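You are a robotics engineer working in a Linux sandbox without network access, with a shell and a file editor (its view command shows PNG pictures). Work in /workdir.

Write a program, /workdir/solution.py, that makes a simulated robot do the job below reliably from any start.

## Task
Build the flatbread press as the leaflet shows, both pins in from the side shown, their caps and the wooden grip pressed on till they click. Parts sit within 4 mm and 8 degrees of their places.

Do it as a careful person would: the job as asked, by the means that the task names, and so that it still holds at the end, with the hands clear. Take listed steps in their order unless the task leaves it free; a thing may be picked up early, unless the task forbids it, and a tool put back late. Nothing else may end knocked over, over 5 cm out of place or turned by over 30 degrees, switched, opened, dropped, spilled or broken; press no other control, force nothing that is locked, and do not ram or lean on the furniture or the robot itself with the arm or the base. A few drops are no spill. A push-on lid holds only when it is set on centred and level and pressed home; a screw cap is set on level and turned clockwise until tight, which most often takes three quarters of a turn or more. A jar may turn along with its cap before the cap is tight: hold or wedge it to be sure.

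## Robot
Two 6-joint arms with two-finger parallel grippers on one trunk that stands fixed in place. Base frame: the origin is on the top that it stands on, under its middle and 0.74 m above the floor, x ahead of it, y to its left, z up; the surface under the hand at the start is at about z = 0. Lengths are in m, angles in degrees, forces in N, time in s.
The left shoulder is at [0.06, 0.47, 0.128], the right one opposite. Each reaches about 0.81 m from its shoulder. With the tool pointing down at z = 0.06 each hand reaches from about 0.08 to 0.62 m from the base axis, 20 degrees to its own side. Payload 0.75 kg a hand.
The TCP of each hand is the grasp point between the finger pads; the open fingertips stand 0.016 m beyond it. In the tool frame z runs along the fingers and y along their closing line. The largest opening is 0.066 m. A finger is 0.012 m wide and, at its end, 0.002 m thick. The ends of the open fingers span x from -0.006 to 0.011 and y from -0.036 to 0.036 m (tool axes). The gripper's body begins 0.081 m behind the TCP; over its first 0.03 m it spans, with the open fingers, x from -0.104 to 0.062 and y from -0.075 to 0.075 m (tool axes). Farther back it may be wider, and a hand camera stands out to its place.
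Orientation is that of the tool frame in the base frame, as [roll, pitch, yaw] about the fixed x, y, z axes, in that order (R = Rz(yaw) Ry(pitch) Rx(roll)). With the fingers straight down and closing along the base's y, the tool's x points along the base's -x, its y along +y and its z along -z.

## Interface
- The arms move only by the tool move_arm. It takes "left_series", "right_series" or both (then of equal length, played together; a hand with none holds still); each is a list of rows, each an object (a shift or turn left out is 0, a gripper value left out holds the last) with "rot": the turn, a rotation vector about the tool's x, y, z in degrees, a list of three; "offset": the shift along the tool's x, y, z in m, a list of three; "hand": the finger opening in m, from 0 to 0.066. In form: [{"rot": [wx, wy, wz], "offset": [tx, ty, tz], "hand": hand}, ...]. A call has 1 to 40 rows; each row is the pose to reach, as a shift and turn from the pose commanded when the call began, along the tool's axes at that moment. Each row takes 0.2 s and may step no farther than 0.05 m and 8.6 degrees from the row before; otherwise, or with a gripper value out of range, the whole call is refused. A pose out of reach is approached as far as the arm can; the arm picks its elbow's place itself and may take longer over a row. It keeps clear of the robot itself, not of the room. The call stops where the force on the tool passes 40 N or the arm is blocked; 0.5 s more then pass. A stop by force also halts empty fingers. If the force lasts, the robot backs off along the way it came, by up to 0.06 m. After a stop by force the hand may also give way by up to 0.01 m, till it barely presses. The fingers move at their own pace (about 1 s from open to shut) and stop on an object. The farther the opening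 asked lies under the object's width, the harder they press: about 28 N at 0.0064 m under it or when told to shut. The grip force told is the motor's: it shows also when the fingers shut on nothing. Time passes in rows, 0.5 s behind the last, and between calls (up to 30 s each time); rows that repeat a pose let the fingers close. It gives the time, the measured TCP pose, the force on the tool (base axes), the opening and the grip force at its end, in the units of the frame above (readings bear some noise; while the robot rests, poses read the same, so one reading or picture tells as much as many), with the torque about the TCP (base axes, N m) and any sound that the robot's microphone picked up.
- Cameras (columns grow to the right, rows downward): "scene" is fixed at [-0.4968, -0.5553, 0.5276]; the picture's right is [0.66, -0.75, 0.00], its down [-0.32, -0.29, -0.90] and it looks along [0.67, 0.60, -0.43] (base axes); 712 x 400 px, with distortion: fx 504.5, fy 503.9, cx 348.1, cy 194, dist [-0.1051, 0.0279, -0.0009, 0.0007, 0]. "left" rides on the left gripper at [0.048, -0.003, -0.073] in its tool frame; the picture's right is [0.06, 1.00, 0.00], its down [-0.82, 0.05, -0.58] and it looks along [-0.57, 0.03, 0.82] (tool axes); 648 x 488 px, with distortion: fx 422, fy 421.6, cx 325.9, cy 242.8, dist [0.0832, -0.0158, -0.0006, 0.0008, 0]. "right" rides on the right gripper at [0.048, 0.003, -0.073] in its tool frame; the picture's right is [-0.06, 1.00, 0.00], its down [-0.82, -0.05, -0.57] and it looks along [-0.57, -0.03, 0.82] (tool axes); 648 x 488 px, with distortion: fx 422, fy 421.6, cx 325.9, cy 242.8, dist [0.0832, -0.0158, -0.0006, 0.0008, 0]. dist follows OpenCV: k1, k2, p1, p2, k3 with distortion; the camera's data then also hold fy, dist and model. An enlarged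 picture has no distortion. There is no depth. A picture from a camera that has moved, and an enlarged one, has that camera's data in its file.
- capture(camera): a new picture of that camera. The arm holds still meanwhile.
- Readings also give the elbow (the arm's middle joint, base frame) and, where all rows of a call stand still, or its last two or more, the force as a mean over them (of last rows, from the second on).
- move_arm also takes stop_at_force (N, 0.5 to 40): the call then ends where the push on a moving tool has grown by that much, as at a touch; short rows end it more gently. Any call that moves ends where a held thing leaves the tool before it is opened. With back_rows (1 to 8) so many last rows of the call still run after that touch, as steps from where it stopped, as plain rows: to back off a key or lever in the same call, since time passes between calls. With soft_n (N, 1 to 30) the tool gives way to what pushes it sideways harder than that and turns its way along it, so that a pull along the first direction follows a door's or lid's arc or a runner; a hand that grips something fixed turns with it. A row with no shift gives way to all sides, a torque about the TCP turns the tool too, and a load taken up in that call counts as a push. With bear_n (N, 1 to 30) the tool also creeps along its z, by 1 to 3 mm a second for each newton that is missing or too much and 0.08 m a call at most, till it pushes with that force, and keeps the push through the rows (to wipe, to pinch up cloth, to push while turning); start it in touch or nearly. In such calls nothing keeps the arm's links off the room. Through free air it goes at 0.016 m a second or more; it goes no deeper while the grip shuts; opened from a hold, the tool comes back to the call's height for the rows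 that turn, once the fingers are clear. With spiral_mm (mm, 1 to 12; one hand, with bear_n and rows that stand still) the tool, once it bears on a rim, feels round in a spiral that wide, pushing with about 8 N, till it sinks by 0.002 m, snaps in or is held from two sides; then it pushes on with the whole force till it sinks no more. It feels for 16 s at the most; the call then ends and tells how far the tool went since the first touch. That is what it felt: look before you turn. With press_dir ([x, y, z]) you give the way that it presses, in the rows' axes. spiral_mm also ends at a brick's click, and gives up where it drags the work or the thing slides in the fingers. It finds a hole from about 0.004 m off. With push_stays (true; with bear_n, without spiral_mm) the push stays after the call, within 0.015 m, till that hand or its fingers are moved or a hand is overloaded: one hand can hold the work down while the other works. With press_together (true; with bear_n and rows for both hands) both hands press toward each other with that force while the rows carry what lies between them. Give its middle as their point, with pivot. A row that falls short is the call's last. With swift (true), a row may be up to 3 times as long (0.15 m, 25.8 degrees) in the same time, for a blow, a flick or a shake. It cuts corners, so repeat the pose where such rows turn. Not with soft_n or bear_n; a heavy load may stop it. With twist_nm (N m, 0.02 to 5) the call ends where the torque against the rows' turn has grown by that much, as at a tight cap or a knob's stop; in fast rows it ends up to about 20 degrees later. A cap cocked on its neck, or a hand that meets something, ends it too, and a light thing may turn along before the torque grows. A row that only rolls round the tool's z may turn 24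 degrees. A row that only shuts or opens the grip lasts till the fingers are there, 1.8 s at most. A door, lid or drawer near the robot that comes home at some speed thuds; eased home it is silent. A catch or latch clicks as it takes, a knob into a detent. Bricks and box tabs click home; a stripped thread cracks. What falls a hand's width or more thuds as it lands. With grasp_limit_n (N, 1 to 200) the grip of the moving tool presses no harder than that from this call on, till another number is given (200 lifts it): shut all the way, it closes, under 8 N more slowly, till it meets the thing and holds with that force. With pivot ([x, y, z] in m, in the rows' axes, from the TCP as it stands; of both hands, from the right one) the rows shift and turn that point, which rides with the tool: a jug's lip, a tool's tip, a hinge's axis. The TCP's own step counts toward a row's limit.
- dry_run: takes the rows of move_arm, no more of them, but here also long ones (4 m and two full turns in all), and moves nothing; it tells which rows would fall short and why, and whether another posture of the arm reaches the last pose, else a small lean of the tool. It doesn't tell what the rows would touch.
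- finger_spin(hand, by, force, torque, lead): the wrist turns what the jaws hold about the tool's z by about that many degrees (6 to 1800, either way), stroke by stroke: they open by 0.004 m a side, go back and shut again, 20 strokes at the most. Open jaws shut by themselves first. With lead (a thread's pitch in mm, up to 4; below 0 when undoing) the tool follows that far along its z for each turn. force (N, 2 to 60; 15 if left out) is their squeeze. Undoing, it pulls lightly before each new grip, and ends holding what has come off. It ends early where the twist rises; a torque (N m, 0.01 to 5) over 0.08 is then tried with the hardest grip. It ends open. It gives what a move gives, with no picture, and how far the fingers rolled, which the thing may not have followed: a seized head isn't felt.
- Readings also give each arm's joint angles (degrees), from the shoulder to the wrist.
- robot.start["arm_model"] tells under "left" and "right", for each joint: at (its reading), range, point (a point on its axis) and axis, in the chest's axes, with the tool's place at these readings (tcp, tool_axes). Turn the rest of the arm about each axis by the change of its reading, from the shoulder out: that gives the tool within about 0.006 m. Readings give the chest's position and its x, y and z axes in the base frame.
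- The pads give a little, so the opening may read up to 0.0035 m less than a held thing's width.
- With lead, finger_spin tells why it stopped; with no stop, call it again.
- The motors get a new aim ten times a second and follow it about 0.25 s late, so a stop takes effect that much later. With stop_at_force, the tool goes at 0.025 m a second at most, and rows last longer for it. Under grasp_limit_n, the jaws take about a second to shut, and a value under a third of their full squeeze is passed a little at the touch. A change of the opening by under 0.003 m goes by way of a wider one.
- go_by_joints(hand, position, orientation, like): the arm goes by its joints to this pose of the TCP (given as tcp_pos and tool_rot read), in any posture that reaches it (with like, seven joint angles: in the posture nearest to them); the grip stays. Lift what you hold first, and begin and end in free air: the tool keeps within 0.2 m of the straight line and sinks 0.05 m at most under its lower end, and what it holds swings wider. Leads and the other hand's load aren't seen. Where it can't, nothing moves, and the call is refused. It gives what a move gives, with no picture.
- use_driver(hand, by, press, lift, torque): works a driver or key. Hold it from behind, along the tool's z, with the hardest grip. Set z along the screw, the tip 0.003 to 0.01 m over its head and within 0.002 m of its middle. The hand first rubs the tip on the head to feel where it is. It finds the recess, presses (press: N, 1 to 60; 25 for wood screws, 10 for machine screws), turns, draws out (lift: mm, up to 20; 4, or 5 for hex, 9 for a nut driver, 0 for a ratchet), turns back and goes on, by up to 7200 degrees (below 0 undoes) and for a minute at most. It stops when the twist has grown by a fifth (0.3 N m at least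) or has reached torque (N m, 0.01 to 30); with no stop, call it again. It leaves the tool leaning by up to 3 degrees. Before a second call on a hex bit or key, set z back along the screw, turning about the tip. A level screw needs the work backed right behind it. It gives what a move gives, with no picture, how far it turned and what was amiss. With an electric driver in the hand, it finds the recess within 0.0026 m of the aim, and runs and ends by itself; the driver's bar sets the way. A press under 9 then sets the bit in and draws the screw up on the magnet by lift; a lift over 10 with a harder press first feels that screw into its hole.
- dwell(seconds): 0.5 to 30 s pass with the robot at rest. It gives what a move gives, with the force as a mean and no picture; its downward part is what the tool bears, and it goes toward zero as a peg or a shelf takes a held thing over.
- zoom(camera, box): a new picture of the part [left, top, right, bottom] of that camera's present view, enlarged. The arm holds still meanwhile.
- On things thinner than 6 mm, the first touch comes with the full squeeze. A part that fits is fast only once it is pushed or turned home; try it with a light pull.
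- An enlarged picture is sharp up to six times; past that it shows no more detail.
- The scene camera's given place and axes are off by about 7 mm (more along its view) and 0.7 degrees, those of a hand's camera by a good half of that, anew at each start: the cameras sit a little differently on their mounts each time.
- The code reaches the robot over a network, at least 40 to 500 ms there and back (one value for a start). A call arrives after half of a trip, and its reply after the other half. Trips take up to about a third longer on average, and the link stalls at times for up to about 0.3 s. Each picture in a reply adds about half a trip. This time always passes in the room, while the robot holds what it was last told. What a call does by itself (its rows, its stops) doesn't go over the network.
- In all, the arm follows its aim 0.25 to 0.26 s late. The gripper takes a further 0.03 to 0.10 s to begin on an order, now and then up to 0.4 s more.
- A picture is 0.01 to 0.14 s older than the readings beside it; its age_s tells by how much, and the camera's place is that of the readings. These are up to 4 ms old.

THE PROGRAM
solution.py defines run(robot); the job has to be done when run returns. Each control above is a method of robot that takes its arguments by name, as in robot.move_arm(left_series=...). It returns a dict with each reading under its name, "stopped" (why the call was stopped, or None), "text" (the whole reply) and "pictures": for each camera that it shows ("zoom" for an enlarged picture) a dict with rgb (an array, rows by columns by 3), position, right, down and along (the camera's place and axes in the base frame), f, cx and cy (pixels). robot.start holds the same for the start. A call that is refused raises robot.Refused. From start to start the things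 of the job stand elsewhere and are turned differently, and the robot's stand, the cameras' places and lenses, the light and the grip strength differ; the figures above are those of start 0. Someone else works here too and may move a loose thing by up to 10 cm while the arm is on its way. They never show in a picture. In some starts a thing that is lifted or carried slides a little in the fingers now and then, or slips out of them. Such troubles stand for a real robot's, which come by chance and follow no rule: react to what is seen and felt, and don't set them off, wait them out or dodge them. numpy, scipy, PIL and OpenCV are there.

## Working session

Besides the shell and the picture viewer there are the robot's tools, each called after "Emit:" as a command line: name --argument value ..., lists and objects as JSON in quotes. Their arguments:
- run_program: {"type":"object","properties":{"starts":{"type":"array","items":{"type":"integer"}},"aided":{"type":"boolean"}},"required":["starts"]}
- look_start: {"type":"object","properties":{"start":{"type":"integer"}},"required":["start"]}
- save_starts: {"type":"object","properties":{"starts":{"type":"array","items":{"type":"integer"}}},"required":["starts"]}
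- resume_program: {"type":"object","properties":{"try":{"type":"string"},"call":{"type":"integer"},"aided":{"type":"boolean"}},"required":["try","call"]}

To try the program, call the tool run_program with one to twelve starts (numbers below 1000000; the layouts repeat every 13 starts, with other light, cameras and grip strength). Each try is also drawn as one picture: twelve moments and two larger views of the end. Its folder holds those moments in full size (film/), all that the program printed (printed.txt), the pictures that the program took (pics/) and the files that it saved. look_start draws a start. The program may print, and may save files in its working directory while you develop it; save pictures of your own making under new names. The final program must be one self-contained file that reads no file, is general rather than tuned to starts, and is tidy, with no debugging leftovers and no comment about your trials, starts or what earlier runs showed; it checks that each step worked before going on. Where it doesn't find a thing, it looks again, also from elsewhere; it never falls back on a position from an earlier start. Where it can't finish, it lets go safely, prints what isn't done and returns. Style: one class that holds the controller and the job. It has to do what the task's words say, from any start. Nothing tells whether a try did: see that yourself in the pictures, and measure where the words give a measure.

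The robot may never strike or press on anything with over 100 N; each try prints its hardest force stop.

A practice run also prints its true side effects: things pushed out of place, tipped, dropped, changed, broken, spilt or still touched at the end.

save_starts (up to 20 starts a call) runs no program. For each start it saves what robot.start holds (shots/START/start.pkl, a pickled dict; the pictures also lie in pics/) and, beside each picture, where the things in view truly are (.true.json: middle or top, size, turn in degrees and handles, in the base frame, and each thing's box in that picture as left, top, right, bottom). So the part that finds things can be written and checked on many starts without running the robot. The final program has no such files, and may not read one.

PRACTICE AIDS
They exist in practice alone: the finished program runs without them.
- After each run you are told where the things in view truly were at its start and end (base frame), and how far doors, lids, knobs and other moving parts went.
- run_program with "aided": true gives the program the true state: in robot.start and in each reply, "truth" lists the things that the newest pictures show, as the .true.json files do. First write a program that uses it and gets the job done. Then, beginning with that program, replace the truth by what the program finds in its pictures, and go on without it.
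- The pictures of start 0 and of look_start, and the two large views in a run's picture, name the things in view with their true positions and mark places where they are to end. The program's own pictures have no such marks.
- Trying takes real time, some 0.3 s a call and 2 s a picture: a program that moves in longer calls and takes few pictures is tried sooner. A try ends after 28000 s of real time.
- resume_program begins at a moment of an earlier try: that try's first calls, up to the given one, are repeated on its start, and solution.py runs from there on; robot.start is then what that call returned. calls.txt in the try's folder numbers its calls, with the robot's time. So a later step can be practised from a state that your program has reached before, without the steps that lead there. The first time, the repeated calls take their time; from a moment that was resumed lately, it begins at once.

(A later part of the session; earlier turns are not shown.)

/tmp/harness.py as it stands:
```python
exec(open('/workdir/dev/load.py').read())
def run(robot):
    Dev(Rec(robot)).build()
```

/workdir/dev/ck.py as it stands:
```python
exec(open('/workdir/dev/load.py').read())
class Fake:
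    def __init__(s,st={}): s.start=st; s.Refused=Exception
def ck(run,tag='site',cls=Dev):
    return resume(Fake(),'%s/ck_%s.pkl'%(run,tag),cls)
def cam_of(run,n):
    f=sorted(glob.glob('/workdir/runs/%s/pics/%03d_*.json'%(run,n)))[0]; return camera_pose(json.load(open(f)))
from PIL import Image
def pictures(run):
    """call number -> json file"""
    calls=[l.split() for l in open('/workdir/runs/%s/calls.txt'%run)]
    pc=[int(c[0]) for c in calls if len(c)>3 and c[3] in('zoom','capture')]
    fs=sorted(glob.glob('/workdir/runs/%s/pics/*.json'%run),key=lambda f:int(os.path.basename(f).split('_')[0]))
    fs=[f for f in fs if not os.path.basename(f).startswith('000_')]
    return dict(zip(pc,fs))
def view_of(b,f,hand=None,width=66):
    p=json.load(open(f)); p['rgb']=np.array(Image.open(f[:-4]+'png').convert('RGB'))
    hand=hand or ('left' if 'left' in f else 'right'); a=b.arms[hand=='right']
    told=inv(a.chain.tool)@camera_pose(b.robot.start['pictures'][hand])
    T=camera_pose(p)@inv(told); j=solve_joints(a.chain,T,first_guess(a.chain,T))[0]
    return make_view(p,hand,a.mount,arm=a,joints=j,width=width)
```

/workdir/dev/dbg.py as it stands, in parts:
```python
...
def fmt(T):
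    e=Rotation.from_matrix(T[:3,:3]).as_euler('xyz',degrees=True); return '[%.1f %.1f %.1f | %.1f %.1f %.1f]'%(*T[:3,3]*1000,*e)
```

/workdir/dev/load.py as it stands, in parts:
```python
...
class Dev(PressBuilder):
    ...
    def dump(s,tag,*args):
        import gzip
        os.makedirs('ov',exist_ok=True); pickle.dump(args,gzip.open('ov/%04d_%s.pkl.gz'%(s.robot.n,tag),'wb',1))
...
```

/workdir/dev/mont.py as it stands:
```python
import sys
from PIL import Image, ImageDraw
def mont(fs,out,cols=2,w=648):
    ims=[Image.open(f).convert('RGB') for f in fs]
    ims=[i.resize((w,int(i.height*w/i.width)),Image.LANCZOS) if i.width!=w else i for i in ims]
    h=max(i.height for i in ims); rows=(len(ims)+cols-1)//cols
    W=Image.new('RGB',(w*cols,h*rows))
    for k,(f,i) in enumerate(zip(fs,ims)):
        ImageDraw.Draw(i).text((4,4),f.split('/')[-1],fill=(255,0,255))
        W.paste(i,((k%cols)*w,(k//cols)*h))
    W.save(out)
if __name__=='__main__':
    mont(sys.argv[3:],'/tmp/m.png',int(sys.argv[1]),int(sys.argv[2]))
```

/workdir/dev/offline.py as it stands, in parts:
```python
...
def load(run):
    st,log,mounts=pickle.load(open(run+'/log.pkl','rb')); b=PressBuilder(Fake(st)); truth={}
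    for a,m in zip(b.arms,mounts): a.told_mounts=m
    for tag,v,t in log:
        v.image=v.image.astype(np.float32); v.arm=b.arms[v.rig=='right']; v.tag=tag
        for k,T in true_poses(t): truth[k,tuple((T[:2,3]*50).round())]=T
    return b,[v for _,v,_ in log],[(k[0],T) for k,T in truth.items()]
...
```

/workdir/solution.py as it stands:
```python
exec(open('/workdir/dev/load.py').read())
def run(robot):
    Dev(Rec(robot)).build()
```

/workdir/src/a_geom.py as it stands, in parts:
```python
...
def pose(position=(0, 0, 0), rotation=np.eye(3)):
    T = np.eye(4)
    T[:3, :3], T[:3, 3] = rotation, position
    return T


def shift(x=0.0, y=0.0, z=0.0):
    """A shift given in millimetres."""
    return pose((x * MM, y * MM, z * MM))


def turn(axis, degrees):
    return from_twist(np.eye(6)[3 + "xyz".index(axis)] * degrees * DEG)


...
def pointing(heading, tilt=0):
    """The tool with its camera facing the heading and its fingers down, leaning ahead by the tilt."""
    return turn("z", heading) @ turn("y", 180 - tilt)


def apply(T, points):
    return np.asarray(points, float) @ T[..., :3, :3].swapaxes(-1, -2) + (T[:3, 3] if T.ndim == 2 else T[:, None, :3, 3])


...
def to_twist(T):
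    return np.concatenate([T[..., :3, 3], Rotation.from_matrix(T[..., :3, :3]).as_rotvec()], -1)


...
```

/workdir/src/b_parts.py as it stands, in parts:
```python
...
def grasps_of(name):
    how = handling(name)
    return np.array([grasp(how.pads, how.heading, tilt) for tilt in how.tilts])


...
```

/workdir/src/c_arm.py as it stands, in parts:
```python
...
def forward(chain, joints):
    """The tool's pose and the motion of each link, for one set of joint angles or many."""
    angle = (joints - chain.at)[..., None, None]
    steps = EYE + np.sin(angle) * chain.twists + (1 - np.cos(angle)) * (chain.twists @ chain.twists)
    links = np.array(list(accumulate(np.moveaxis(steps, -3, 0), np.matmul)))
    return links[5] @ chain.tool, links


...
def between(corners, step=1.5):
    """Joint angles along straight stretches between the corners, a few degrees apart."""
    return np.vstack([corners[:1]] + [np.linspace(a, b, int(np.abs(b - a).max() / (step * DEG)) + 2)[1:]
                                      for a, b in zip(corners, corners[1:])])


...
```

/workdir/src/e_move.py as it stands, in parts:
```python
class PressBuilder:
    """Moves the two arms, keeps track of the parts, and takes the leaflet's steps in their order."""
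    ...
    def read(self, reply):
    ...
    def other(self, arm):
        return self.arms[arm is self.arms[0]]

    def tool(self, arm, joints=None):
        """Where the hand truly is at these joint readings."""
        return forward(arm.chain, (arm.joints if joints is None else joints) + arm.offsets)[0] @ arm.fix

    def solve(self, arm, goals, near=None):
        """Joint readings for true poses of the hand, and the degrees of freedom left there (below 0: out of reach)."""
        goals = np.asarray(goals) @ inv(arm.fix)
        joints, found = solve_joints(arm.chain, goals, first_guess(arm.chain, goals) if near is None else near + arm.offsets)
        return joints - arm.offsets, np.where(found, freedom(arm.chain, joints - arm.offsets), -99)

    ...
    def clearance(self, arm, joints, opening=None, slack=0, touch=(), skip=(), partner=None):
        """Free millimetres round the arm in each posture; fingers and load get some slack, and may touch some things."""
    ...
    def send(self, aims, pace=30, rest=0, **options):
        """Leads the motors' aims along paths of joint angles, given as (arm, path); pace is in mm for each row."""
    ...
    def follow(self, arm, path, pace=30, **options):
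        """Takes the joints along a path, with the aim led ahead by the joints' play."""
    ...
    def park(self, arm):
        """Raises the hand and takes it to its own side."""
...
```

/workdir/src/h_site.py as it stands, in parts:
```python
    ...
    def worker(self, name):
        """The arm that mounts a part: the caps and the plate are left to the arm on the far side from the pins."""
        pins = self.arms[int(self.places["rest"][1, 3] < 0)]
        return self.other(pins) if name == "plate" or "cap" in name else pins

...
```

```bash
cd /workdir; cp /tmp/harness.py solution.py; head -5 runs/033_start28/printed.txt | cut -c1-300; cat > /tmp/a.py <<'E'
exec(open('/workdir/dev/ck.py').read())
for run,name,calls in (('032_start28','high pin',(402,414,441,453,479)),('032_start34','high pin',range(326,380)),('032_start37','low pin',range(323,380))):
    b=ck(run); P=pictures(run); arm=b.worker(name)
    print(run,arm.hand,fmt(b.places[name]),(arm.offsets/DEG).round(1))
    for g in grasps_of(name):
        print('   wish',(b.solve(arm,b.places[name]@g@shift(z=-40))[0]/DEG).round(0),(b.solve(arm,b.places[name]@g)[0]/DEG).round(0))
    for c in calls:
        if c in P:
            v=view_of(b,P[c],arm.hand); print(c,(v.joints/DEG).round(0),fmt(inv(b.places[name])@b.tool(arm,v.joints)))
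E
python3 /tmp/a.py
```

```text
left [187.0 370.0 20.0 | 180.0 10.0 90.0] [ 27. -25. 159.  13.  42. -72.] left hand would fall short: row 1 (row 1: the arm would meet the robot's body; short by 0.026 m and 7.0 degrees; no clear posture reaches the last pose from here; it does with the tool turned by [0.0, 29.0, -6.0] degrees about
left [120.0 333.0 20.0 | 180.0 10.0 90.0] [ 60. -32. 163.   8.  40. -36.] left hand would fall short: row 1 (row 1: the arm would meet the robot's body; short by 0.008 m and 2.0 degrees; no clear posture reaches the last pose from here; it does with the tool turned by [11.0, 10.0, -2.0] degrees abou
left [60.0 333.0 20.0 | 180.0 10.0 90.0] [ 90. -37. 165.  -0.  42.  -0.] left hand would fall short: row 1 (row 1: the arm would meet the robot's body; short by 0.021 m and 5.0 degrees; no clear posture reaches the last pose from here; it does with the tool turned by [11.0, 10.0, -2.0] degrees about
left [187.0 346.0 20.0 | 180.0 10.0 90.0] [ 35. -22. 157.  13.  40. -64.] every row is in reach
left [120.0 311.4 20.0 | 180.0 10.0 90.0] [ 64. -26. 160.   7.  38. -31.] every row is in reach
032_start28 left [187.0 346.3 14.3 | -0.1 0.3 -90.4] [-1.2  0.4 -0.6  3.6 -1.  -1.5]
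   wish [ 34. -31. 153.   6.  55. -61.] [ 36. -23. 157.   8.  42. -62.]
   wish [ 41. -28. 151.   1.  56. -52.] [ 41. -21. 155.   1.  44. -52.]
   wish [ 46. -25. 148.  -4.  58. -44.] [ 46. -18. 153.  -4.  47. -44.]
402 [ 33. -45. 149.   0.  72. -43.] [-40.2 -16.9 96.2 | 179.5 6.1 -165.3]
414 [ 33. -36. 150.   1.  63. -46.] [-27.9 4.0 73.3 | 179.9 6.1 -166.8]
441 [ 49. -31. 141. -11.  79. -38.] [-25.8 -4.9 105.3 | 179.3 -10.0 -179.4]
453 [ 40. -32. 150.  -0.  63. -53.] [-14.7 -8.3 63.9 | -179.0 3.5 178.5]
479 [ 51. -28. 138. -11.  79. -37.] [-14.4 -2.0 108.7 | 179.6 -10.4 -179.6]
032_start34 left [176.0 351.7 15.3 | 0.0 0.2 -91.3] [-1.2 -0.2 -0.2  3.4  0.8  0.1]
   wish [ 34. -34. 155.   7.  55. -64.] [ 37. -26. 159.   8.  41. -64.]
   wish [ 41. -31. 152.   1.  56. -54.] [ 42. -23. 157.   2.  43. -54.]
   wish [ 47. -28. 150.  -4.  58. -45.] [ 47. -21. 155.  -4.  46. -45.]
329 [ 54. -31. 141. -10.  77. -36.] [-11.0 -3.4 104.8 | 178.8 -9.3 -178.6]
332 [ 42. -32. 153.   1.  56. -53.] [-4.4 -1.7 48.4 | 179.9 5.2 -179.3]
350 [ 54. -30. 139. -10.  79. -35.] [-6.1 -0.9 112.5 | 178.8 -9.6 -178.2]
353 [ 42. -32. 152.   1.  56. -52.] [-3.1 -0.1 50.6 | 179.8 5.1 -179.3]
372 [ 53. -31. 139. -10.  78. -35.] [-6.4 0.5 113.3 | 178.7 -9.2 -177.8]
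375 [ 42. -32. 152.   1.  56. -52.] [-4.6 -1.0 49.8 | 179.7 5.0 -179.5]
032_start37 left [125.7 351.4 15.5 | -0.0 -0.0 -89.4] [-1.7 -0.9  0.7  4.  -0.1 -0.8]
   wish [ 50. -46. 159.   4.  60. -43.] [ 53. -36. 164.   5.  45. -43.]
   wish [ 57. -41. 156.  -1.  60. -34.] [ 58. -32. 162.  -0.  47. -34.]
   wish [ 63. -35. 154.  -4.  62. -28.] [ 63. -28. 159.  -4.  49. -28.]
325 [ 66. -36. 143.  -9.  82. -23.] [-11.2 4.5 104.7 | 179.0 -9.4 179.9]
328 [ 61. -36. 154.  -4.  62. -28.] [-1.4 1.3 46.9 | -179.7 0.2 -178.6]
346 [ 67. -36. 142.  -8.  83. -23.] [-9.6 1.6 108.2 | 179.7 -9.8 179.9]
349 [ 61. -36. 154.  -4.  61. -28.] [-1.0 3.0 47.3 | 179.8 1.0 -178.4]
375 [ 68. -35. 142.  -8.  82. -23.] [-7.4 0.1 104.3 | 180.0 -10.3 179.1]
378 [ 62. -35. 154.  -4.  61. -29.] [1.2 1.5 45.6 | -179.9 0.5 179.3]
```

```bash
cd /workdir/runs; echo ==== 36; sed -n 14,22p 032_start36/printed.txt | cut -c1-180; sed -n 32,135p 032_start36/printed.txt | cut -c1-190 | awk '!/   look/ || NR<32'; echo ==== 37; sed -n 4,46p 032_start37/printed.txt | grep -v "   look" | cut -c1-400
```

```text
==== 36
#99  -> True [237.0 -20.5 -0.5 | 0.1 -0.2 143.8]
checkpoint site call 99
#99 == mount plate t=206 cpu=93
#105 TRUTH plate off 96 {'centre': [0.173, -0.333, 0.013], 'size': [0.152, 0.182, 0.026], 'yaw': -104.0, 'tilt': 0, 'foot_top_z': [0.0, 0.026]}
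#105 take right plate False 65.9 
#107 SEARCH plate [ 0.074 -0.29   0.008]
#109  found plate [159.1 -326.9 -0.8 | 0.2 0.3 -13.6]
#111 inspect plate moved 95 mm 3 deg
#121 take right plate True 15.8 [12.4 0.4 29.3 | -178.8 0.4 179.9]
#163 state base [236.4 -20.5 -0.6 | 0.0 0.3 144.1] plate [-0.1 -0.6 0.6 | -0.2 -0.2 0.1]
#163 == mount low pin t=290 cpu=105
#174 take left low pin True 18.3 [0.8 -0.0 8.4 | -179.1 -9.8 179.8]
Trouble: the low pin slipped out of the fingers.
#175 LET GO [None, None]
   #176 stopped: stopped in row 2 (left hand): the held thing left the tool; the commanded pose is now the measured one
#179 SEARCH low pin [0.238 0.306 0.   ]
#182 TRUTH pin off 67 {'centre': [0.242, 0.284, 0.018], 'size': [0.02, 0.02, 0.07], 'yaw': 52.0, 'tilt': 75, 'foot_top_z': [-0.002, 0.038]}
#182  found low pin [239.6 312.8 15.5 | -0.0 -0.2 -87.2]
#182 review
#187 judge plate 0.98(176) [ 0.1 -0.9 -0.1] 
#188 == mount low pin t=333 cpu=114
#190 SEARCH low pin [0.24  0.313 0.015]
#192  found low pin [240.1 311.8 10.1 | 0.4 6.5 -86.5]
#194 SEARCH low pin [0.24  0.312 0.01 ]
#198  found low pin [239.5 312.0 9.8 | -0.3 6.5 -93.1]
#200 inspect low pin moved 6 mm 9 deg
   #215 stopped: stopped in row 1 (left hand): the force on the tool passed its limit at 46 N (the readings are from after the stop); the commanded pose is now the measured one
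#215 take left low pin True 21.3 [0.7 0.0 9.5 | 179.9 -10.4 179.4]
#218 TRUTH pin off 14 {'centre': [0.24, 0.278, 0.064], 'size': [0.02, 0.02, 0.07], 'yaw': 69.0, 'tilt': 74, 'foot_top_z': [0.043, 0.085]}
#222 TRUTH pin off 14 {'centre': [0.201, 0.088, 0.045], 'size': [0.02, 0.02, 0.07], 'yaw': 37.0, 'tilt': 68, 'foot_top_z': [0.021, 0.069]}
#223    look [-67.8   7.1  20.5] [ -2.6 -17.9   8.3] 0.91(129) 0.83(215) | 0.95(317) 0.64(257)
#227    look [-67.3  -0.5   4.4] [-0.5 -2.8  0.2] 0.93(58) 0.91(217) | 0.98(300) 0.78(243)
#231    look [-69.1   0.2  -1.2] [0.4 0.8 0. ] 0.92(57) 0.94(217) | 0.98(298) 0.83(241)
#237    look [-58.6   0.1   0.9] [ 0.2  1.1 -1.3] 0.95(55) 0.93(187) | 0.95(301) 0.86(90)
#240    look [-57.6   0.   -0.9] [ 0.6  1.8 -1.6] 0.97(54) 0.96(187) | 0.97(303) 0.78(87)
#243    look [-57.8  -0.1   0.1] [ 0.6  1.5 -0.9] 0.97(55) 0.89(188) | 0.98(304) 0.82(88)
#246    look [-51.1  -1.    0.3] [ 0.7  0.4 -0.8] 0.96(59) 0.96(177) | 0.95(305) 0.78(119)
#250    look [-45.3  -0.7  -0.4] [ 0.8 -0.  -0.7] 0.92(65) 0.95(188) | 0.94(302) 0.81(139)
#254    look [-39.   -0.7  -0.1] [ 0.8  0.  -0.6] 0.89(82) 0.94(173) | 0.93(303) 0.86(147)
#258    look [-31.   -0.8  -0.2] [ 0.9  0.3 -0.6] 0.94(90) 0.94(157) | 0.94(304) 0.95(132)
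#278 judge low pin 0.93(313) [-2.1  0.2 -0.8] 
#283 state base [235.3 -22.5 -2.2 | -0.7 -0.5 143.3] plate [0.4 -0.6 0.2 | -0.2 -0.1 0.2] low pin [-2.1 0.2 -0.8 | 0.0 0.0 -0.2]
#283 == mount low cap t=461 cpu=151
#296 take right low cap True 18.7 [3.2 -0.0 11.4 | 178.8 -19.4 -179.3]
#361 press [-7.2  0.5 -0.1]
   #363 heard: snap
#369 judge low cap 0.98(182) [ 1.  -0.1 -0.3] 
#371 state base [234.0 -19.0 0.7 | 0.2 0.6 143.5] low pin [-0.9 0.8 -0.6 | 0.0 -0.1 0.5] low cap [1.9 -0.8 -0.9 | 33.2 -0.3 0.9]
#371 == mount lever t=559 cpu=160
#379 take left lever True 15.4 [-100.3 -0.0 12.1 | -179.5 0.0 0.0]
Trouble: the lever slipped out of the fingers.
#380 LET GO [None, None]
   #381 stopped: stopped in row 1 (left hand): the held thing left the tool; the commanded pose is now the measured one
#384 SEARCH lever [0.165 0.136 0.   ]
#387 TRUTH lever off 1000 {'centre': [0.16, 0.139, 0.008], 'size': [0.016, 0.016, 0.246], 'yaw': 103.0, 'tilt': 90, 'foot_top_z': [0.0, 0.016]}
#387  found lever [267.9 165.7 7.9 | 0.0 -0.0 -166.5]
#387 review
#392 judge low cap 0.94(147) [ 1.5  0.2 -0.3] low pin 0.87(105) [-0.4 -0.3 -1.1] plate 0.99(228) [ 0.4 -0.4  0.2] 
#393 == mount lever t=598 cpu=165
#404 take left lever True 15.3 [-100.1 -0.3 11.4 | -179.8 -0.1 0.2]
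#437 judge lever 0.87(184) [-0.8  0.7 -0.1] swing -0.6
#439 state base [236.3 -20.4 -0.4 | -0.0 -0.1 144.0] low cap [0.0 0.0 0.0 | -0.0 0.0 -0.0] lever [-0.8 0.7 -0.1 | 0.2 0.1 -0.4]
#439 == mount high pin t=654 cpu=174
#453 take left high pin True 18.4 [0.2 0.0 9.0 | -178.9 -9.3 179.1]
#506 judge high pin 0.92(281) [-2.6  0.6 -0. ] swing 0.6
#508 state base [235.9 -19.0 -1.0 | -0.1 -0.1 143.9] lever [0.2 0.5 -0.4 | -0.0 0.1 0.0] high pin [-2.6 0.6 -0.0 | -0.0 -0.3 0.4]
#508 == mount high cap t=725 cpu=183
#510 inspect high cap moved 4 mm 2 deg
#519 take right high cap True 18.9 [3.7 -0.0 11.4 | 178.2 -25.4 -178.8]
#560 press [-6.4  0.5  0.4]
   #562 heard: snap
#568 judge high cap 0.97(187) [ 2.3  0.1 -0.2] swing -0.8
#570 state base [235.3 -20.3 -0.5 | -0.0 0.1 144.1] high pin [-0.0 -0.4 -0.5 | 0.0 -0.1 0.0] high cap [2.3 0.5 -0.7 | 1.2 0.2 -0.1]
#570 == mount grip t=803 cpu=192
==== 37
#54 leaflet [-120.0 130.0 0.0 | 0.0 0.0 180.0] base [192.7 35.7 0.0 | 0.0 0.0 90.3] plate [36.8 -301.0 -2.9 | 0.0 0.4 49.8] lever [162.5 224.9 7.0 | 0.5 0.2 -172.3] low pin [125.7 351.4 15.5 | -0.0 -0.0 -89.4] high pin [190.0 352.5 15.1 | -0.1 0.1 -90.1] rest [157.9 351.9 16.0 | 0.0 0.0 -89.7] low cap [199.1 -111.1 8.8 | 0.0 0.1 57.9] high cap [259.2 -202.3 9.1 | 0.1 -0.0 106.1] grip [-39.2 304.1 
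checkpoint survey call 54
#54 sites 8 22 cpu=70
#54 drag [192.7 35.7 0.0 | 0.0 0.0 90.3] [(-1, 0, 28), (-1, 10, 0)]
#75 take left base True 39.8 [100.1 0.3 59.1 | -180.0 -0.7 0.2]
#84 TRUTH base off 17 {'centre': [0.196, 0.068, 0.033], 'size': [0.16, 0.217, 0.066], 'yaw': 6.0, 'tilt': 0, 'foot_top_z': [0.0, 0.066]}
#84 inspect base moved 20 mm 3 deg
#85  -> True [198.4 66.0 -1.6 | 0.1 0.4 97.0]
checkpoint site call 85
#85 == mount plate t=198 cpu=73
#98 take right plate True 15.5 [11.8 0.3 28.6 | -179.3 0.6 -179.7]
Trouble: the right hand can't reach where it has to go.
#110 LET GO [None, 'plate']
   #117 stopped: stopped in row 3 (right hand): the force on the tool passed its limit at 40 N (the readings are from after the stop); the commanded pose is now the measured one
   #118 stopped: stopped in row 3 (right hand): the force on the tool passed its limit at 47 N (the readings are from after the stop); the commanded pose is now the measured one
   #119 stopped: stopped in row 3 (right hand): the force on the tool passed its limit at 57 N (the readings are from after the stop); the commanded pose is now the measured one
#122 review
#126 sites 8 22 cpu=93
checkpoint site call 126
#126 == mount plate t=282 cpu=93
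#128 SEARCH plate [ 0.033 -0.294  0.047]
#130 TRUTH plate off 1000 {'centre': [0.035, -0.289, 0.049], 'size': [0.152, 0.182, 0.026], 'yaw': -33.0, 'tilt': 36, 'foot_top_z': [-0.031, 0.129]}
Trouble: the plate is not found.
#172 LET GO [None, None]
#174 SEARCH plate None
Trouble: the plate is not found.
#210 LET GO [None, None]
#212 SEARCH plate None
#236 TRUTH plate off 1000 {'centre': [0.033, -0.277, 0.013], 'size': [0.152, 0.182, 0.026], 'yaw': -46.0, 'tilt': 0, 'foot_top_z': [0.0, 0.026]}
#244  found plate [28.6 -291.3 -2.4 | -0.1 0.2 44.0]
#244 review
#247 sites 8 22 cpu=143
checkpoint site call 247
#247 == mount plate t=560 cpu=143
#263 take right plate True 15.6 [12.1 0.4 29.1 | -178.8 1.2 179.6]
#284 BACK OUT plate
```

```bash
cd /workdir/runs; echo ==== 34; sed -n 4,4p 032_start34/printed.txt | cut -c1-500; sed -n 26,48p 032_start34/printed.txt | cut -c1-180; echo ==== 32; sed -n 1,26p 032_start32/printed.txt | grep -v "   look" | cut -c1-500; echo; sed -n 18,28p 032_start32/printed.txt | cut -c1-120;  sed -n 38,47p 032_start32/printed.txt | cut -c1-120; echo === 27; sed -n 8,17p 032_start27/printed.txt | cut -c1-120
```

```text
==== 34
#55 leaflet [-90.0 -100.0 0.0 | 0.0 0.0 -178.0] base [198.5 -7.6 0.0 | 0.0 0.0 -159.4] plate [43.2 -278.5 -2.0 | 0.3 0.1 43.1] lever [238.1 224.8 8.3 | -0.0 0.1 175.7] low pin [239.9 352.3 15.4 | -0.0 0.2 -90.1] high pin [176.0 351.7 15.3 | 0.0 0.2 -91.3] rest [208.0 352.0 16.0 | 0.0 0.0 -90.7] low cap [207.7 -201.6 9.1 | -0.1 -0.0 68.4] high cap [277.2 -255.2 9.2 | 0.0 0.1 115.0] grip [37.3 319.1 12.1 | -0.2 0.1 26.9]
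#166    look [-56.5  -0.3   0.2] [-30.4  -1.1  -0.5] 0.96(142) 0.99(138) | 0.86(252) 0.58(86)
#169    look [-50.2   0.7   0.2] [-30.4  -1.8  -0.4] 0.94(143) 1.00(117) | 0.86(291) 0.67(101)
#173    look [-44.5  -0.2   0.8] [-30.3  -1.4  -0.3] 0.95(135) 1.00(105) | 0.86(290) 0.74(126)
#177    look [-38.6  -0.6  -0.2] [-30.4  -0.4  -0.7] 0.97(129) 1.00(99) | 0.83(277) 0.84(147)
#180    look [-38.4   0.    0.3] [-30.3  -1.3   0.1] 0.98(134) 1.00(98) | 0.82(273) 0.84(151)
#183    look [-35.2   0.4   0.8] [-30.4  -1.6   0.5] 0.98(125) 1.00(94) | 0.82(264) 0.75(150)
#187    look [-29.3   0.8   0.9] [-30.4  -1.2   0.4] 1.00(114) 1.00(91) | 0.83(247) 0.73(137)
#191    look [-20.4   1.2   1.1] [-30.6  -1.2   0.9] 0.97(109) 0.99(80) | 0.87(225) 0.76(117)
#195    look [-13.3   1.1   0.8] [-30.5  -0.6   0.2] 0.97(103) 0.99(75) | 0.87(205) 0.81(117)
#199    look [-3.7  0.2  1.1] [-30.6  -0.8  -0.4] 0.95(103) 1.00(85) | 0.89(189) 0.76(95)
#202    look [-3.3  0.1  1.2] [-30.6  -0.8  -0.6] 0.95(104) 1.00(84) | 0.88(189) 0.75(92)
#206 judge low pin 0.92(314) [-2.8  0.4 -0.7] 
#208 state base [242.0 50.6 0.2 | -0.7 0.4 -129.4] plate [-0.2 0.7 0.1 | -0.1 -0.0 1.8] low pin [-2.8 0.4 -0.7 | -0.0 -0.1 0.8]
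#208 == mount low cap t=356 cpu=131
   #220 stopped: stopped in row 3 (right hand): the force on the tool passed its limit at 40 N (the readings are from after the stop); the commanded pose is now the measured one
#221 take right low cap True 18.7 [-3.3 -0.0 12.1 | 179.7 -19.3 179.8]
#230    look [-25.1  -1.    1.6] [-0.6 -0.2 -0.2] 0.91(160) 0.81(52) 0.97(121) | 0.87(459) 0.94(166) 0.92(130)
#236    look [-13.2   0.1  -0.2] [-1.3 -0.1 -0.1] 0.96(131) 1.00(23) 1.00(121) | 0.96(380) 0.98(86) 0.93(116)
#239    look [-7.4 -1.1 -1.3] [-2.  -1.3  0.6] 0.98(143) 1.00(24) 0.99(120) | 0.97(359) 0.97(63) 0.95(86)
#242    look [-6.7  1.5  0.1] [-1.4 -1.3  0.4] 0.99(145) 1.00(26) 0.99(121) | 0.97(352) 0.97(63) 0.95(83)
#245    look [-6.1 -0.   0. ] [-1.4 -1.5  0.5] 0.99(148) 1.00(28) 0.99(120) | 0.96(361) 0.96(67) 0.94(77)
#253    look [-5.4 -1.3  0.9] [-2.2 -2.  -0.5] 0.93(140) 0.92(26) 0.95(121) | 0.89(353) 0.83(142) 0.00(0)
#258 press [-5.5 -1.3  0.8]
==== 32
#34 gauge 12 [0.6 0.4 0.2 0.4 0.5 0.3 0.5 1.5 1.  0.8 1.7 0.9]
#34 gauge 12 [0.6 0.4 0.2 0.4 0.5 0.3 0.5 1.5 1.  0.8 1.7 0.9]
#34 survey t=79 cpu=21
#52 SEARCH high pin None
Trouble: the high pin is not found.
#88 LET GO [None, None]
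#126 gauge 12 [0.8 0.5 0.6 0.5 0.4 0.5 0.7 0.9 1.2 0.5 0.9 1.4]
#126 gauge 12 [0.8 0.5 0.6 0.5 0.4 0.5 0.7 0.9 1.2 0.5 0.9 1.4]
#126 survey t=332 cpu=110
#144 SEARCH high pin None
#160  found high pin [175.6 404.4 15.1 | 0.0 0.1 -91.0]
#160 leaflet [-100.0 150.0 0.0 | 0.0 0.0 178.0] base [229.6 92.4 0.0 | 0.0 0.0 -118.3] plate [67.1 -188.5 -2.5 | -0.2 -0.4 -106.0] lever [259.9 256.9 7.7 | -0.0 0.1 -178.3] low pin [239.3 403.3 15.5 | -0.0 0.1 -90.2] high pin [175.6 404.4 15.1 | 0.0 0.1 -91.0] rest [207.5 403.9 16.0 | 0.0 0.0 -90.6] low cap [270.7 -226.0 9.5 | 0.0 0.1 82.5] high cap [268.3 -140.1 9.4 | -0.0 0.1 93.0] grip [8.7 333.1 12.5 | 0.1 0.0 18.5]
checkpoint survey call 160
#160 review
#163 sites 9 22 cpu=190
#163 drag [229.6 92.2 -0.1 | -0.1 -0.1 -118.1] [(-1, -10, 0), (-1, 0, -14)]
#172 take left base True 39.8 [-92.9 0.9 57.9 | -179.8 0.1 179.6]
#182  -> True [244.4 98.7 0.7 | -0.1 -0.0 -128.0]
checkpoint site call 182
#182 == mount plate t=518 cpu=193
#196 take right plate True 15.6 [9.7 -0.3 29.4 | 179.3 8.8 179.6]

#182  -> True [244.4 98.7 0.7 | -0.1 -0.0 -128.0]
checkpoint site call 182
#182 == mount plate t=518 cpu=193
#196 take right plate True 15.6 [9.7 -0.3 29.4 | 179.3 8.8 179.6]
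#207    look [-5.1  1.7 38.9] [ 1.1 -0.4 -0.6] 1.00(24) 1.00(183) | 0.89(123) 0.83(224)
#211    look [ 0.5 -0.2 37.3] [ 0.3 -0.   0. ] 1.00(16) 1.00(182) | 0.87(116) 0.81(214)
#217    look [-0.5 -0.4 27.9] [0.5 0.7 0.9] 1.00(29) 1.00(172) | 0.83(101) 0.78(223)
#220    look [-1.6 -0.4 25.3] [0.3 0.9 0.9] 1.00(33) 1.00(169) | 0.91(105) 0.72(221)
#223    look [-0.8  0.1 23.1] [0.  0.6 0.7] 1.00(34) 0.99(169) | 0.92(93) 0.78(221)
#223 BACK OUT plate
#228    look [ 0.   0.2 36.2] [-0.1 -0.  -0.1] 1.00(17) 1.00(184) | 0.90(115) 0.81(215)
#260 == mount low pin t=639 cpu=204
#269 take left low pin True 18.7 [0.2 0.0 8.8 | -179.2 -10.3 179.0]
#280    look [-69.7   1.9   1. ] [-14.2   1.    1.2] 0.92(131) 0.99(181) | 0.80(196) 0.83(223)
#284    look [-67.9  -0.2   0.7] [-15.1  -0.1  -0.1] 0.93(125) 0.98(182) | 0.81(197) 0.83(220)
#290    look [-57.9   0.4  -0.7] [-15.4  -0.2  -0.2] 0.93(136) 1.00(131) | 0.81(254) 0.88(190)
#293    look [-51.6  -1.2  -1.2] [-14.8   0.2   0.1] 0.92(124) 1.00(121) | 0.79(257) 0.89(182)
#296    look [-51.2  -0.8  -0.8] [-14.5  -0.8  -0.3] 0.97(128) 1.00(125) | 0.79(256) 0.92(177)
#299    look [-50.9  -0.6  -0.3] [-14.6  -1.8  -0. ] 0.95(127) 1.00(123) | 0.78(256) 0.92(176)
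#299 BACK OUT low pin
#306    look [-67.3  -0.6  -0.7] [-14.6   1.   -1. ] 0.92(138) 0.98(200) | 0.80(198) 0.84(217)
=== 27
#61 == mount plate t=125 cpu=83
#74 take right plate True 15.8 [12.4 0.0 29.3 | -179.7 1.4 179.5]
#86    look [-0.3 -1.1 40.9] [ 0.   0.6 -0. ] 1.00(15) 0.99(207) | 0.92(91) 0.80(184)
#92    look [-0.8 -0.4 25.9] [ 0.1  0.1 -0.1] 1.00(34) 0.97(206) | 0.92(107) 0.83(203)
#95    look [-2.3 -0.3 17.7] [ 0.2  0.2 -0.1] 1.00(48) 0.98(206) | 0.92(112) 0.89(189)
#99    look [-1.  -0.1  9.3] [ 0.4 -0.7  0.1] 1.00(52) 0.98(206) | 0.92(115) 0.91(176)
#102    look [1.3 0.2 9.4] [ 0.3 -1.3  0.1] 1.00(45) 1.00(206) | 0.89(113) 0.90(171)
#105    look [1.2 0.2 8.5] [ 0.3 -1.2  0. ] 1.00(46) 1.00(206) | 0.90(113) 0.91(168)
#105 BACK OUT plate
#114    look [ 0.8 -0.5 37.6] [-0.1 -0.1  0.2] 1.00(13) 0.99(207) | 0.91(88) 0.86(186)
```

```bash
cd /workdir; O=runs/032_start35/ov; ls $O | awk -F_ '($1>100 && $1<112)||($1>666 && $1<684)' | tr '\n' ' '; python3 dev/mont.py 3 520 $O/0104_base.jpg $O/0111_base.jpg $O/0669_base.jpg $O/0671_base.jpg $O/0673_base.jpg $O/0675_watch.jpg $O/0677_watch.jpg runs/032_start30/ov/0387_watch.jpg runs/032_start30/ov/0391_base.jpg
```

```text
0104_base.jpg 0106_base.jpg 0111_base.jpg 0669_base.jpg 0671_base.jpg 0673_base.jpg 0675_watch.jpg 0677_watch.jpg 0681_base.jpg 0683_base.jpg 
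```

View /tmp/m.png

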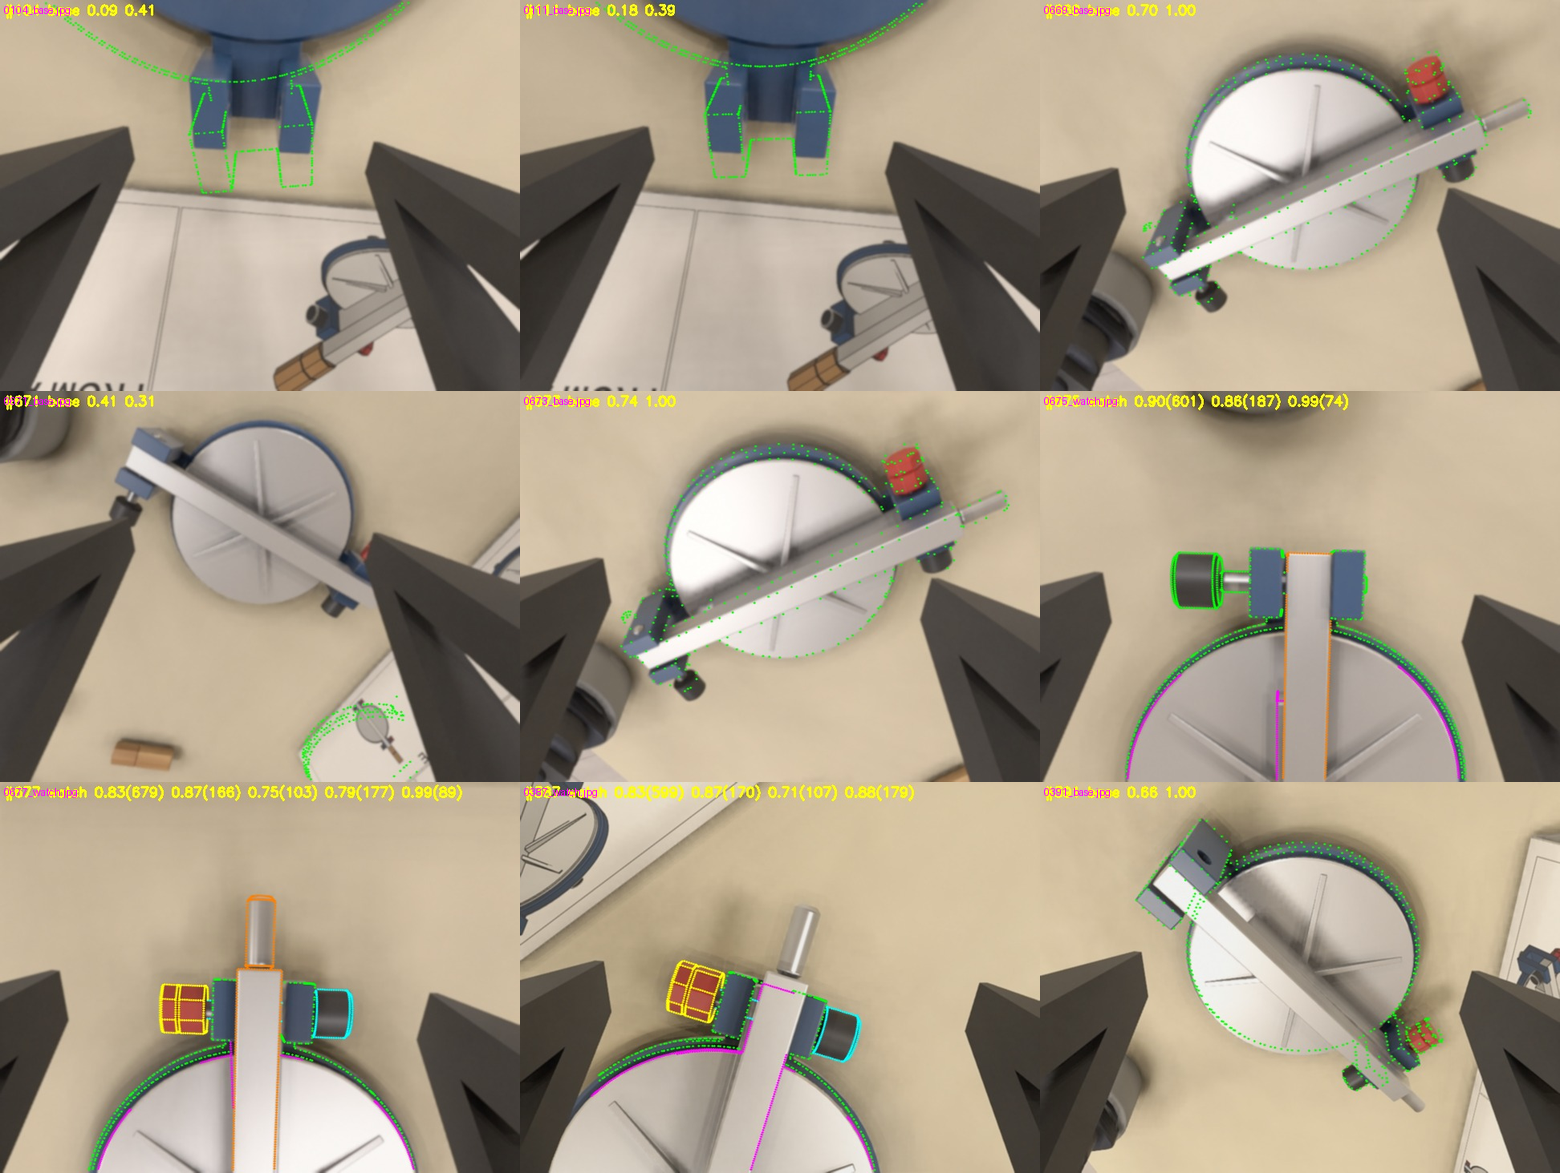

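```bash
cd /workdir; cat > solution.py <<'E'
exec(open('/workdir/dev/load.py').read())
def run(robot):
    b=PressBuilder(robot); b.places={}; b.floor=-1; rng=np.random.default_rng(1)
    out=[]; arm,other=b.arms
    def probe(tag,goal,away):
        j,f=b.solve(arm,goal); j0,f0=b.solve(arm,pose(away)@goal,j)
        if f<0 or f0<0: return 0
        path=np.vstack([np.linspace(arm.joints,j0,14)[1:],j])
        tw=to_twist(inv(forward(arm.chain,arm.aim)[0])@forward(arm.chain,path)[0])
        try: t=robot.dry_run(left_series=[{'offset':v[:3].tolist(),'rot':(v[3:]/DEG).tolist()} for v in tw])['text']
        except robot.Refused as e: return 0
        out.append((tag,goal,j,other.joints,t)); return 1
    def orient(): return pointing(rng.uniform(-180,180),rng.uniform(-30,40))@turn('x',rng.uniform(-30,30)*(rng.random()<0.5))
    b.park(other); n=0
    while n<330:
        r,a=rng.uniform(0.11,0.24),rng.uniform(-100,-10)*DEG; u=np.array((np.cos(a),np.sin(a),0))
        goal=pose(np.array((0.06,0.47,0))+u*r+(0,0,rng.choice([0.02,0.02,0.06,0.12,0.2])))@orient()
        j,f=b.solve(arm,goal)
        if f>0 and j[2]>140*DEG: n+=probe('own',goal,u*0.12+(0,0,0.05))
    n=0
    while n<110:
        r,a=rng.uniform(0.07,0.2),rng.uniform(-40,110)*DEG; u=np.array((np.cos(a),np.sin(a),0))
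        goal=pose(u*r+(0,0,rng.choice([0.02,0.06,0.12,0.2])))@orient(); j,f=b.solve(arm,goal)
        if f>0 and -5<b.clearance(arm,j)[0]<39: n+=probe('trunk',goal,(0.08,0.08,0))
    for g in (pose((0.22,-0.05,0.08))@pointing(80,20),pose((0.2,-0.04,0.15))@pointing(20,10)):
        b.follow(other,between(np.array([other.joints,b.solve(other,g)[0]]))[1:]); n=0
        while n<90:
            goal=pose((rng.uniform(0.1,0.35),rng.uniform(-0.05,0.15),rng.uniform(0.03,0.2)))@pointing(rng.uniform(-180,0),rng.uniform(-20,45)); j,f=b.solve(arm,goal)
            if f>0 and 0<b.clearance(arm,j)[0]<39: n+=probe('other',goal,(0,0.12,0))
    pickle.dump((dict(robot.start),out),open('probe.pkl','wb'))
    b.park(other)
    g=pose((0.16,0.40,0.10))@pointing(-90,20); j=b.solve(arm,g)[0]; j0=b.solve(arm,shift(100,-50,50)@g)[0]
    b.follow(arm,between(np.array([arm.joints,j0]))[1:])
    real=robot.move_arm
    class R:
        def move_arm(s,**k):
            r=real(**k); print(r['stopped'],'|',[l for l in r['text'].split('\n') if not l.startswith(('right','left_moment','left_grip','left_elbow','chest'))],[k for k in r if 'left' not in k and 'right' not in k]); return r
    b.robot=R(); b.send([(arm,between(np.array([arm.joints,j]))[1:])],rest=2); print(fmt(g),fmt(b.tool(arm)))
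    b.send([(arm,arm.aim[None])],rest=2); print(fmt(b.tool(arm)))
    R().move_arm(left_series=[{'offset':[0,0,-0.02]}]*3)
E
```

```text
(no output)
```

Emit:
run_program --starts '[28]'

```text
start 28: the program ran to its end; ended at 261 s after 628 calls; force stops 0; side effects: none; picture: runs/034_start28/film.png
truly, at the start (base frame, m): press base middle [0.194, -0.005, 0.033], turned 87.0 degrees; press plate middle [0.123, -0.289, 0.013], turned -104.0 degrees; press lever middle [0.127, 0.145, 0.008], turned 97.0 degrees; hinge pin middle [0.242, 0.326, 0.016], turned 180.0 degrees; hinge pin middle [0.178, 0.326, 0.016], turned 180.0 degrees; wooden grip middle [-0.041, 0.261, 0.012], turned 124.0 degrees; pin cap middle [0.262, -0.176, 0.01], turned -166.0 degrees; pin cap middle [0.324, -0.174, 0.01], turned -159.0 degrees
truly, at the end (base frame, m): press base middle [0.194, -0.005, 0.033], turned 87.0 degrees; press plate middle [0.123, -0.289, 0.013], turned -104.0 degrees; press lever middle [0.127, 0.145, 0.008], turned 97.0 degrees; hinge pin middle [0.242, 0.326, 0.016], turned 180.0 degrees; hinge pin middle [0.178, 0.326, 0.016], turned 180.0 degrees; pin cap middle [0.262, -0.176, 0.01], turned -166.0 degrees; pin cap middle [0.324, -0.174, 0.01], turned -159.0 degrees
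None | ['t: 257.5', 'left_tcp_pos: [0.1665, 0.3981, 0.1033]', 'left_tool_rot: [179.5, 20.4, 89.6]', 'left_contact_force: [4.3, -2.3, 2.2]', 'left_joint angles: [1.3, -48.0, 0.0, 153.9, 21.1, 74.3, -95.0]', "left hand out of reach, approached as far as the arm can: row 5 (row 5: the arm would meet the robot's body; short by 0.007 m and 0.0 degrees)", "left joints allow a turn about the tool's z of: [0.0, -70.0]"] ['stopped', 'text', 't', 'chest position', 'chest axes', 'pictures']
[160.0 400.0 100.0 | 180.0 20.0 90.0] [166.5 398.1 103.3 | 179.5 20.4 89.6]
None | ['t: 259.0', 'left_tcp_pos: [0.166, 0.3983, 0.1032]', 'left_tool_rot: [179.6, 20.4, 89.6]', 'left_contact_force: [3.6, -3.4, 2.3]', 'left_mean force: [4.5, -3.1, 2.06]', 'left_joint angles: [1.2, -48.1, 0.0, 154.0, 21.1, 74.3, -95.0]', "left joints allow a turn about the tool's z of: [0.0, -70.0]"] ['stopped', 'text', 't', 'chest position', 'chest axes', 'pictures']
[166.0 398.3 103.2 | 179.5 20.3 89.6]
None | ['t: 260.4', 'left_tcp_pos: [0.1617, 0.4042, 0.1178]', 'left_tool_rot: [-179.6, 20.7, 89.9]', 'left_contact_force: [-1.0, -3.4, -4.8]', 'left_mean force: [-1.26, -2.44, -4.73]', 'left_joint angles: [-2.6, -49.7, 0.0, 151.8, 20.9, 80.0, -96.8]', "left joints allow a turn about the tool's z of: [80.0, -270.0]"] ['stopped', 'text', 't', 'chest position', 'chest axes', 'pictures']
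```

```bash
cd /workdir; cp /tmp/harness.py solution.py; cat > /tmp/a.py <<'E'
exec(open('/workdir/dev/ck.py').read())
start,out=pickle.load(open('runs/034_start28/probe.pkl','rb'))
b=PressBuilder(Fake(start)); b.places={}; b.floor=-1; arm,other=b.arms
from collections import Counter
print(Counter((o[0],tuple(sorted(set(re.findall(r'row \d+: ([a-z\' ]+)',o[4]))))) for o in out))
print([o[4] for o in out if 'short' in o[4]][:3])
rows=[]
for tag,goal,j,jo,t in out:
    bad=[int(x) for x in re.findall(r'row (\d+):',t)]
    if bad and min(bad)<14: continue
    sh=re.findall(r'short by ([\d.]+) m',t); other.joints=jo
    limbs=b.limbs(arm,j[None],66); pts=[apply(T[0],f.skin) for f,T in limbs]
    sho,elb=arm.chain.points[1],arm.chain.points[2]; L=forward(arm.chain,j)[1]; e=apply(L[1],elb)
    def seg(p,a,c):
        t_=np.clip((p-a)@(c-a)/((c-a)@(c-a)),0,1); return norm(p-a-t_[:,None]*(c-a),axis=1).min()/MM
    rows.append((tag,bool(bad),float(sh[0])*1000 if sh else 0,b.clearance(arm,j)[0],j/DEG,[seg(p,sho,e) for p in pts[:2]],[gap(b.stand,EYE,p,0.08).min()/MM for p in pts],goal))
pickle.dump(rows,open('/tmp/rows.pkl','wb'))
for tag in ('trunk','other'):
    print(tag,'bad',sorted((round(r[3]),round(r[2])) for r in rows if r[0]==tag and r[1])); print('   ok',sorted(round(r[3]) for r in rows if r[0]==tag and not r[1])[:25])
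own=[r for r in rows if r[0]=='own']; print(len(own),sum(r[1] for r in own))
for r in sorted([r for r in own if r[1] and r[3]>12],key=lambda r:r[2])[:40]: print(round(r[2]),round(r[3]),r[4].round(0),np.round(r[5]),np.round(r[6]))
E
python3 /tmp/a.py
```

```text
Counter({('own', ()): 189, ('other', ()): 178, ('own', ("the arm would meet the robot's body",)): 105, ('trunk', ()): 79, ('own', ('joint ',)): 36, ('trunk', ('joint ',)): 27, ('trunk', ("the arm would meet the robot's body",)): 4, ('other', ('the arm would meet the other arm',)): 2})
["left hand would fall short: row 14 (row 14: the arm would meet the robot's body; short by 0.007 m and 0.0 degrees; no clear posture reaches the last pose from here; it does with the tool turned by [-14.0, 5.0, -2.0] degrees about the base axes)", 'left hand would fall short: row 12, 13, 14 (row 12: joint 6 at its end (1 is at the shoulder); short by 0.004 m and 37.0 degrees; no clear posture reaches the last pose from here; it does with the tool turned by [7.0, 13.0, 0.0] degrees about the base axes)', "left hand would fall short: row 14 (row 14: the arm would meet the robot's body; short by 0.022 m and 0.0 degrees; no clear posture reaches the last pose from here)"]
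trunk bad [(-4, 97), (-2, 21), (-1, 10), (0, 5)]
   ok [-5, -3, -2, -2, -2, -1, 0, 1, 2, 3, 5, 6, 6, 6, 7, 8, 9, 9, 10, 10, 10, 10, 11, 12, 12]
other bad [(2, 5), (5, 4)]
   ok [1, 1, 1, 2, 2, 3, 3, 3, 3, 3, 3, 4, 4, 4, 4, 4, 5, 5, 5, 5, 5, 5, 6, 6, 6]
294 105
6 16 [ 46. -24. 151. -19.  69.  78.] [71. 77.] [16. 19. 80. 80.]
7 23 [ 54. -17. 147.   4.  76. -23.] [101.  85.] [23. 27. 80. 80.]
8 31 [ 58. -16. 144.   2.  72.  46.] [ 89. 102.] [31. 47. 80. 80.]
10 16 [  32.  -40.  159.   -7.   45. -113.] [102.  72.] [23. 16. 80. 69.]
10 13 [  1. -18. 157.  27.  51. 112.] [124.  75.] [21. 13. 80. 60.]
14 14 [ 16. -24. 159.  20.  34.  47.] [109.  93.] [14. 17. 80. 52.]
14 27 [110.  -4. 140.  -7.  82. 172.] [126.  90.] [27. 51. 80. 80.]
14 18 [  6. -18. 157.  18.  22. 147.] [202.  84.] [65. 18. 80. 60.]
15 15 [ 56. -27. 155. -30.  62. -53.] [77. 80.] [15. 24. 80. 67.]
15 13 [ 55. -37. 156.  -2.  64. 148.] [81. 55.] [14. 13. 80. 77.]
15 14 [  46.  -36.  156.   -7.   57. -122.] [90. 74.] [20. 14. 80. 76.]
23 14 [ 12. -14. 144.   3.  75.  98.] [85. 88.] [14. 33. 80. 80.]
31 17 [ 23. -23. 164.  49.  34.  78.] [140.  93.] [24. 17. 80. 37.]
```

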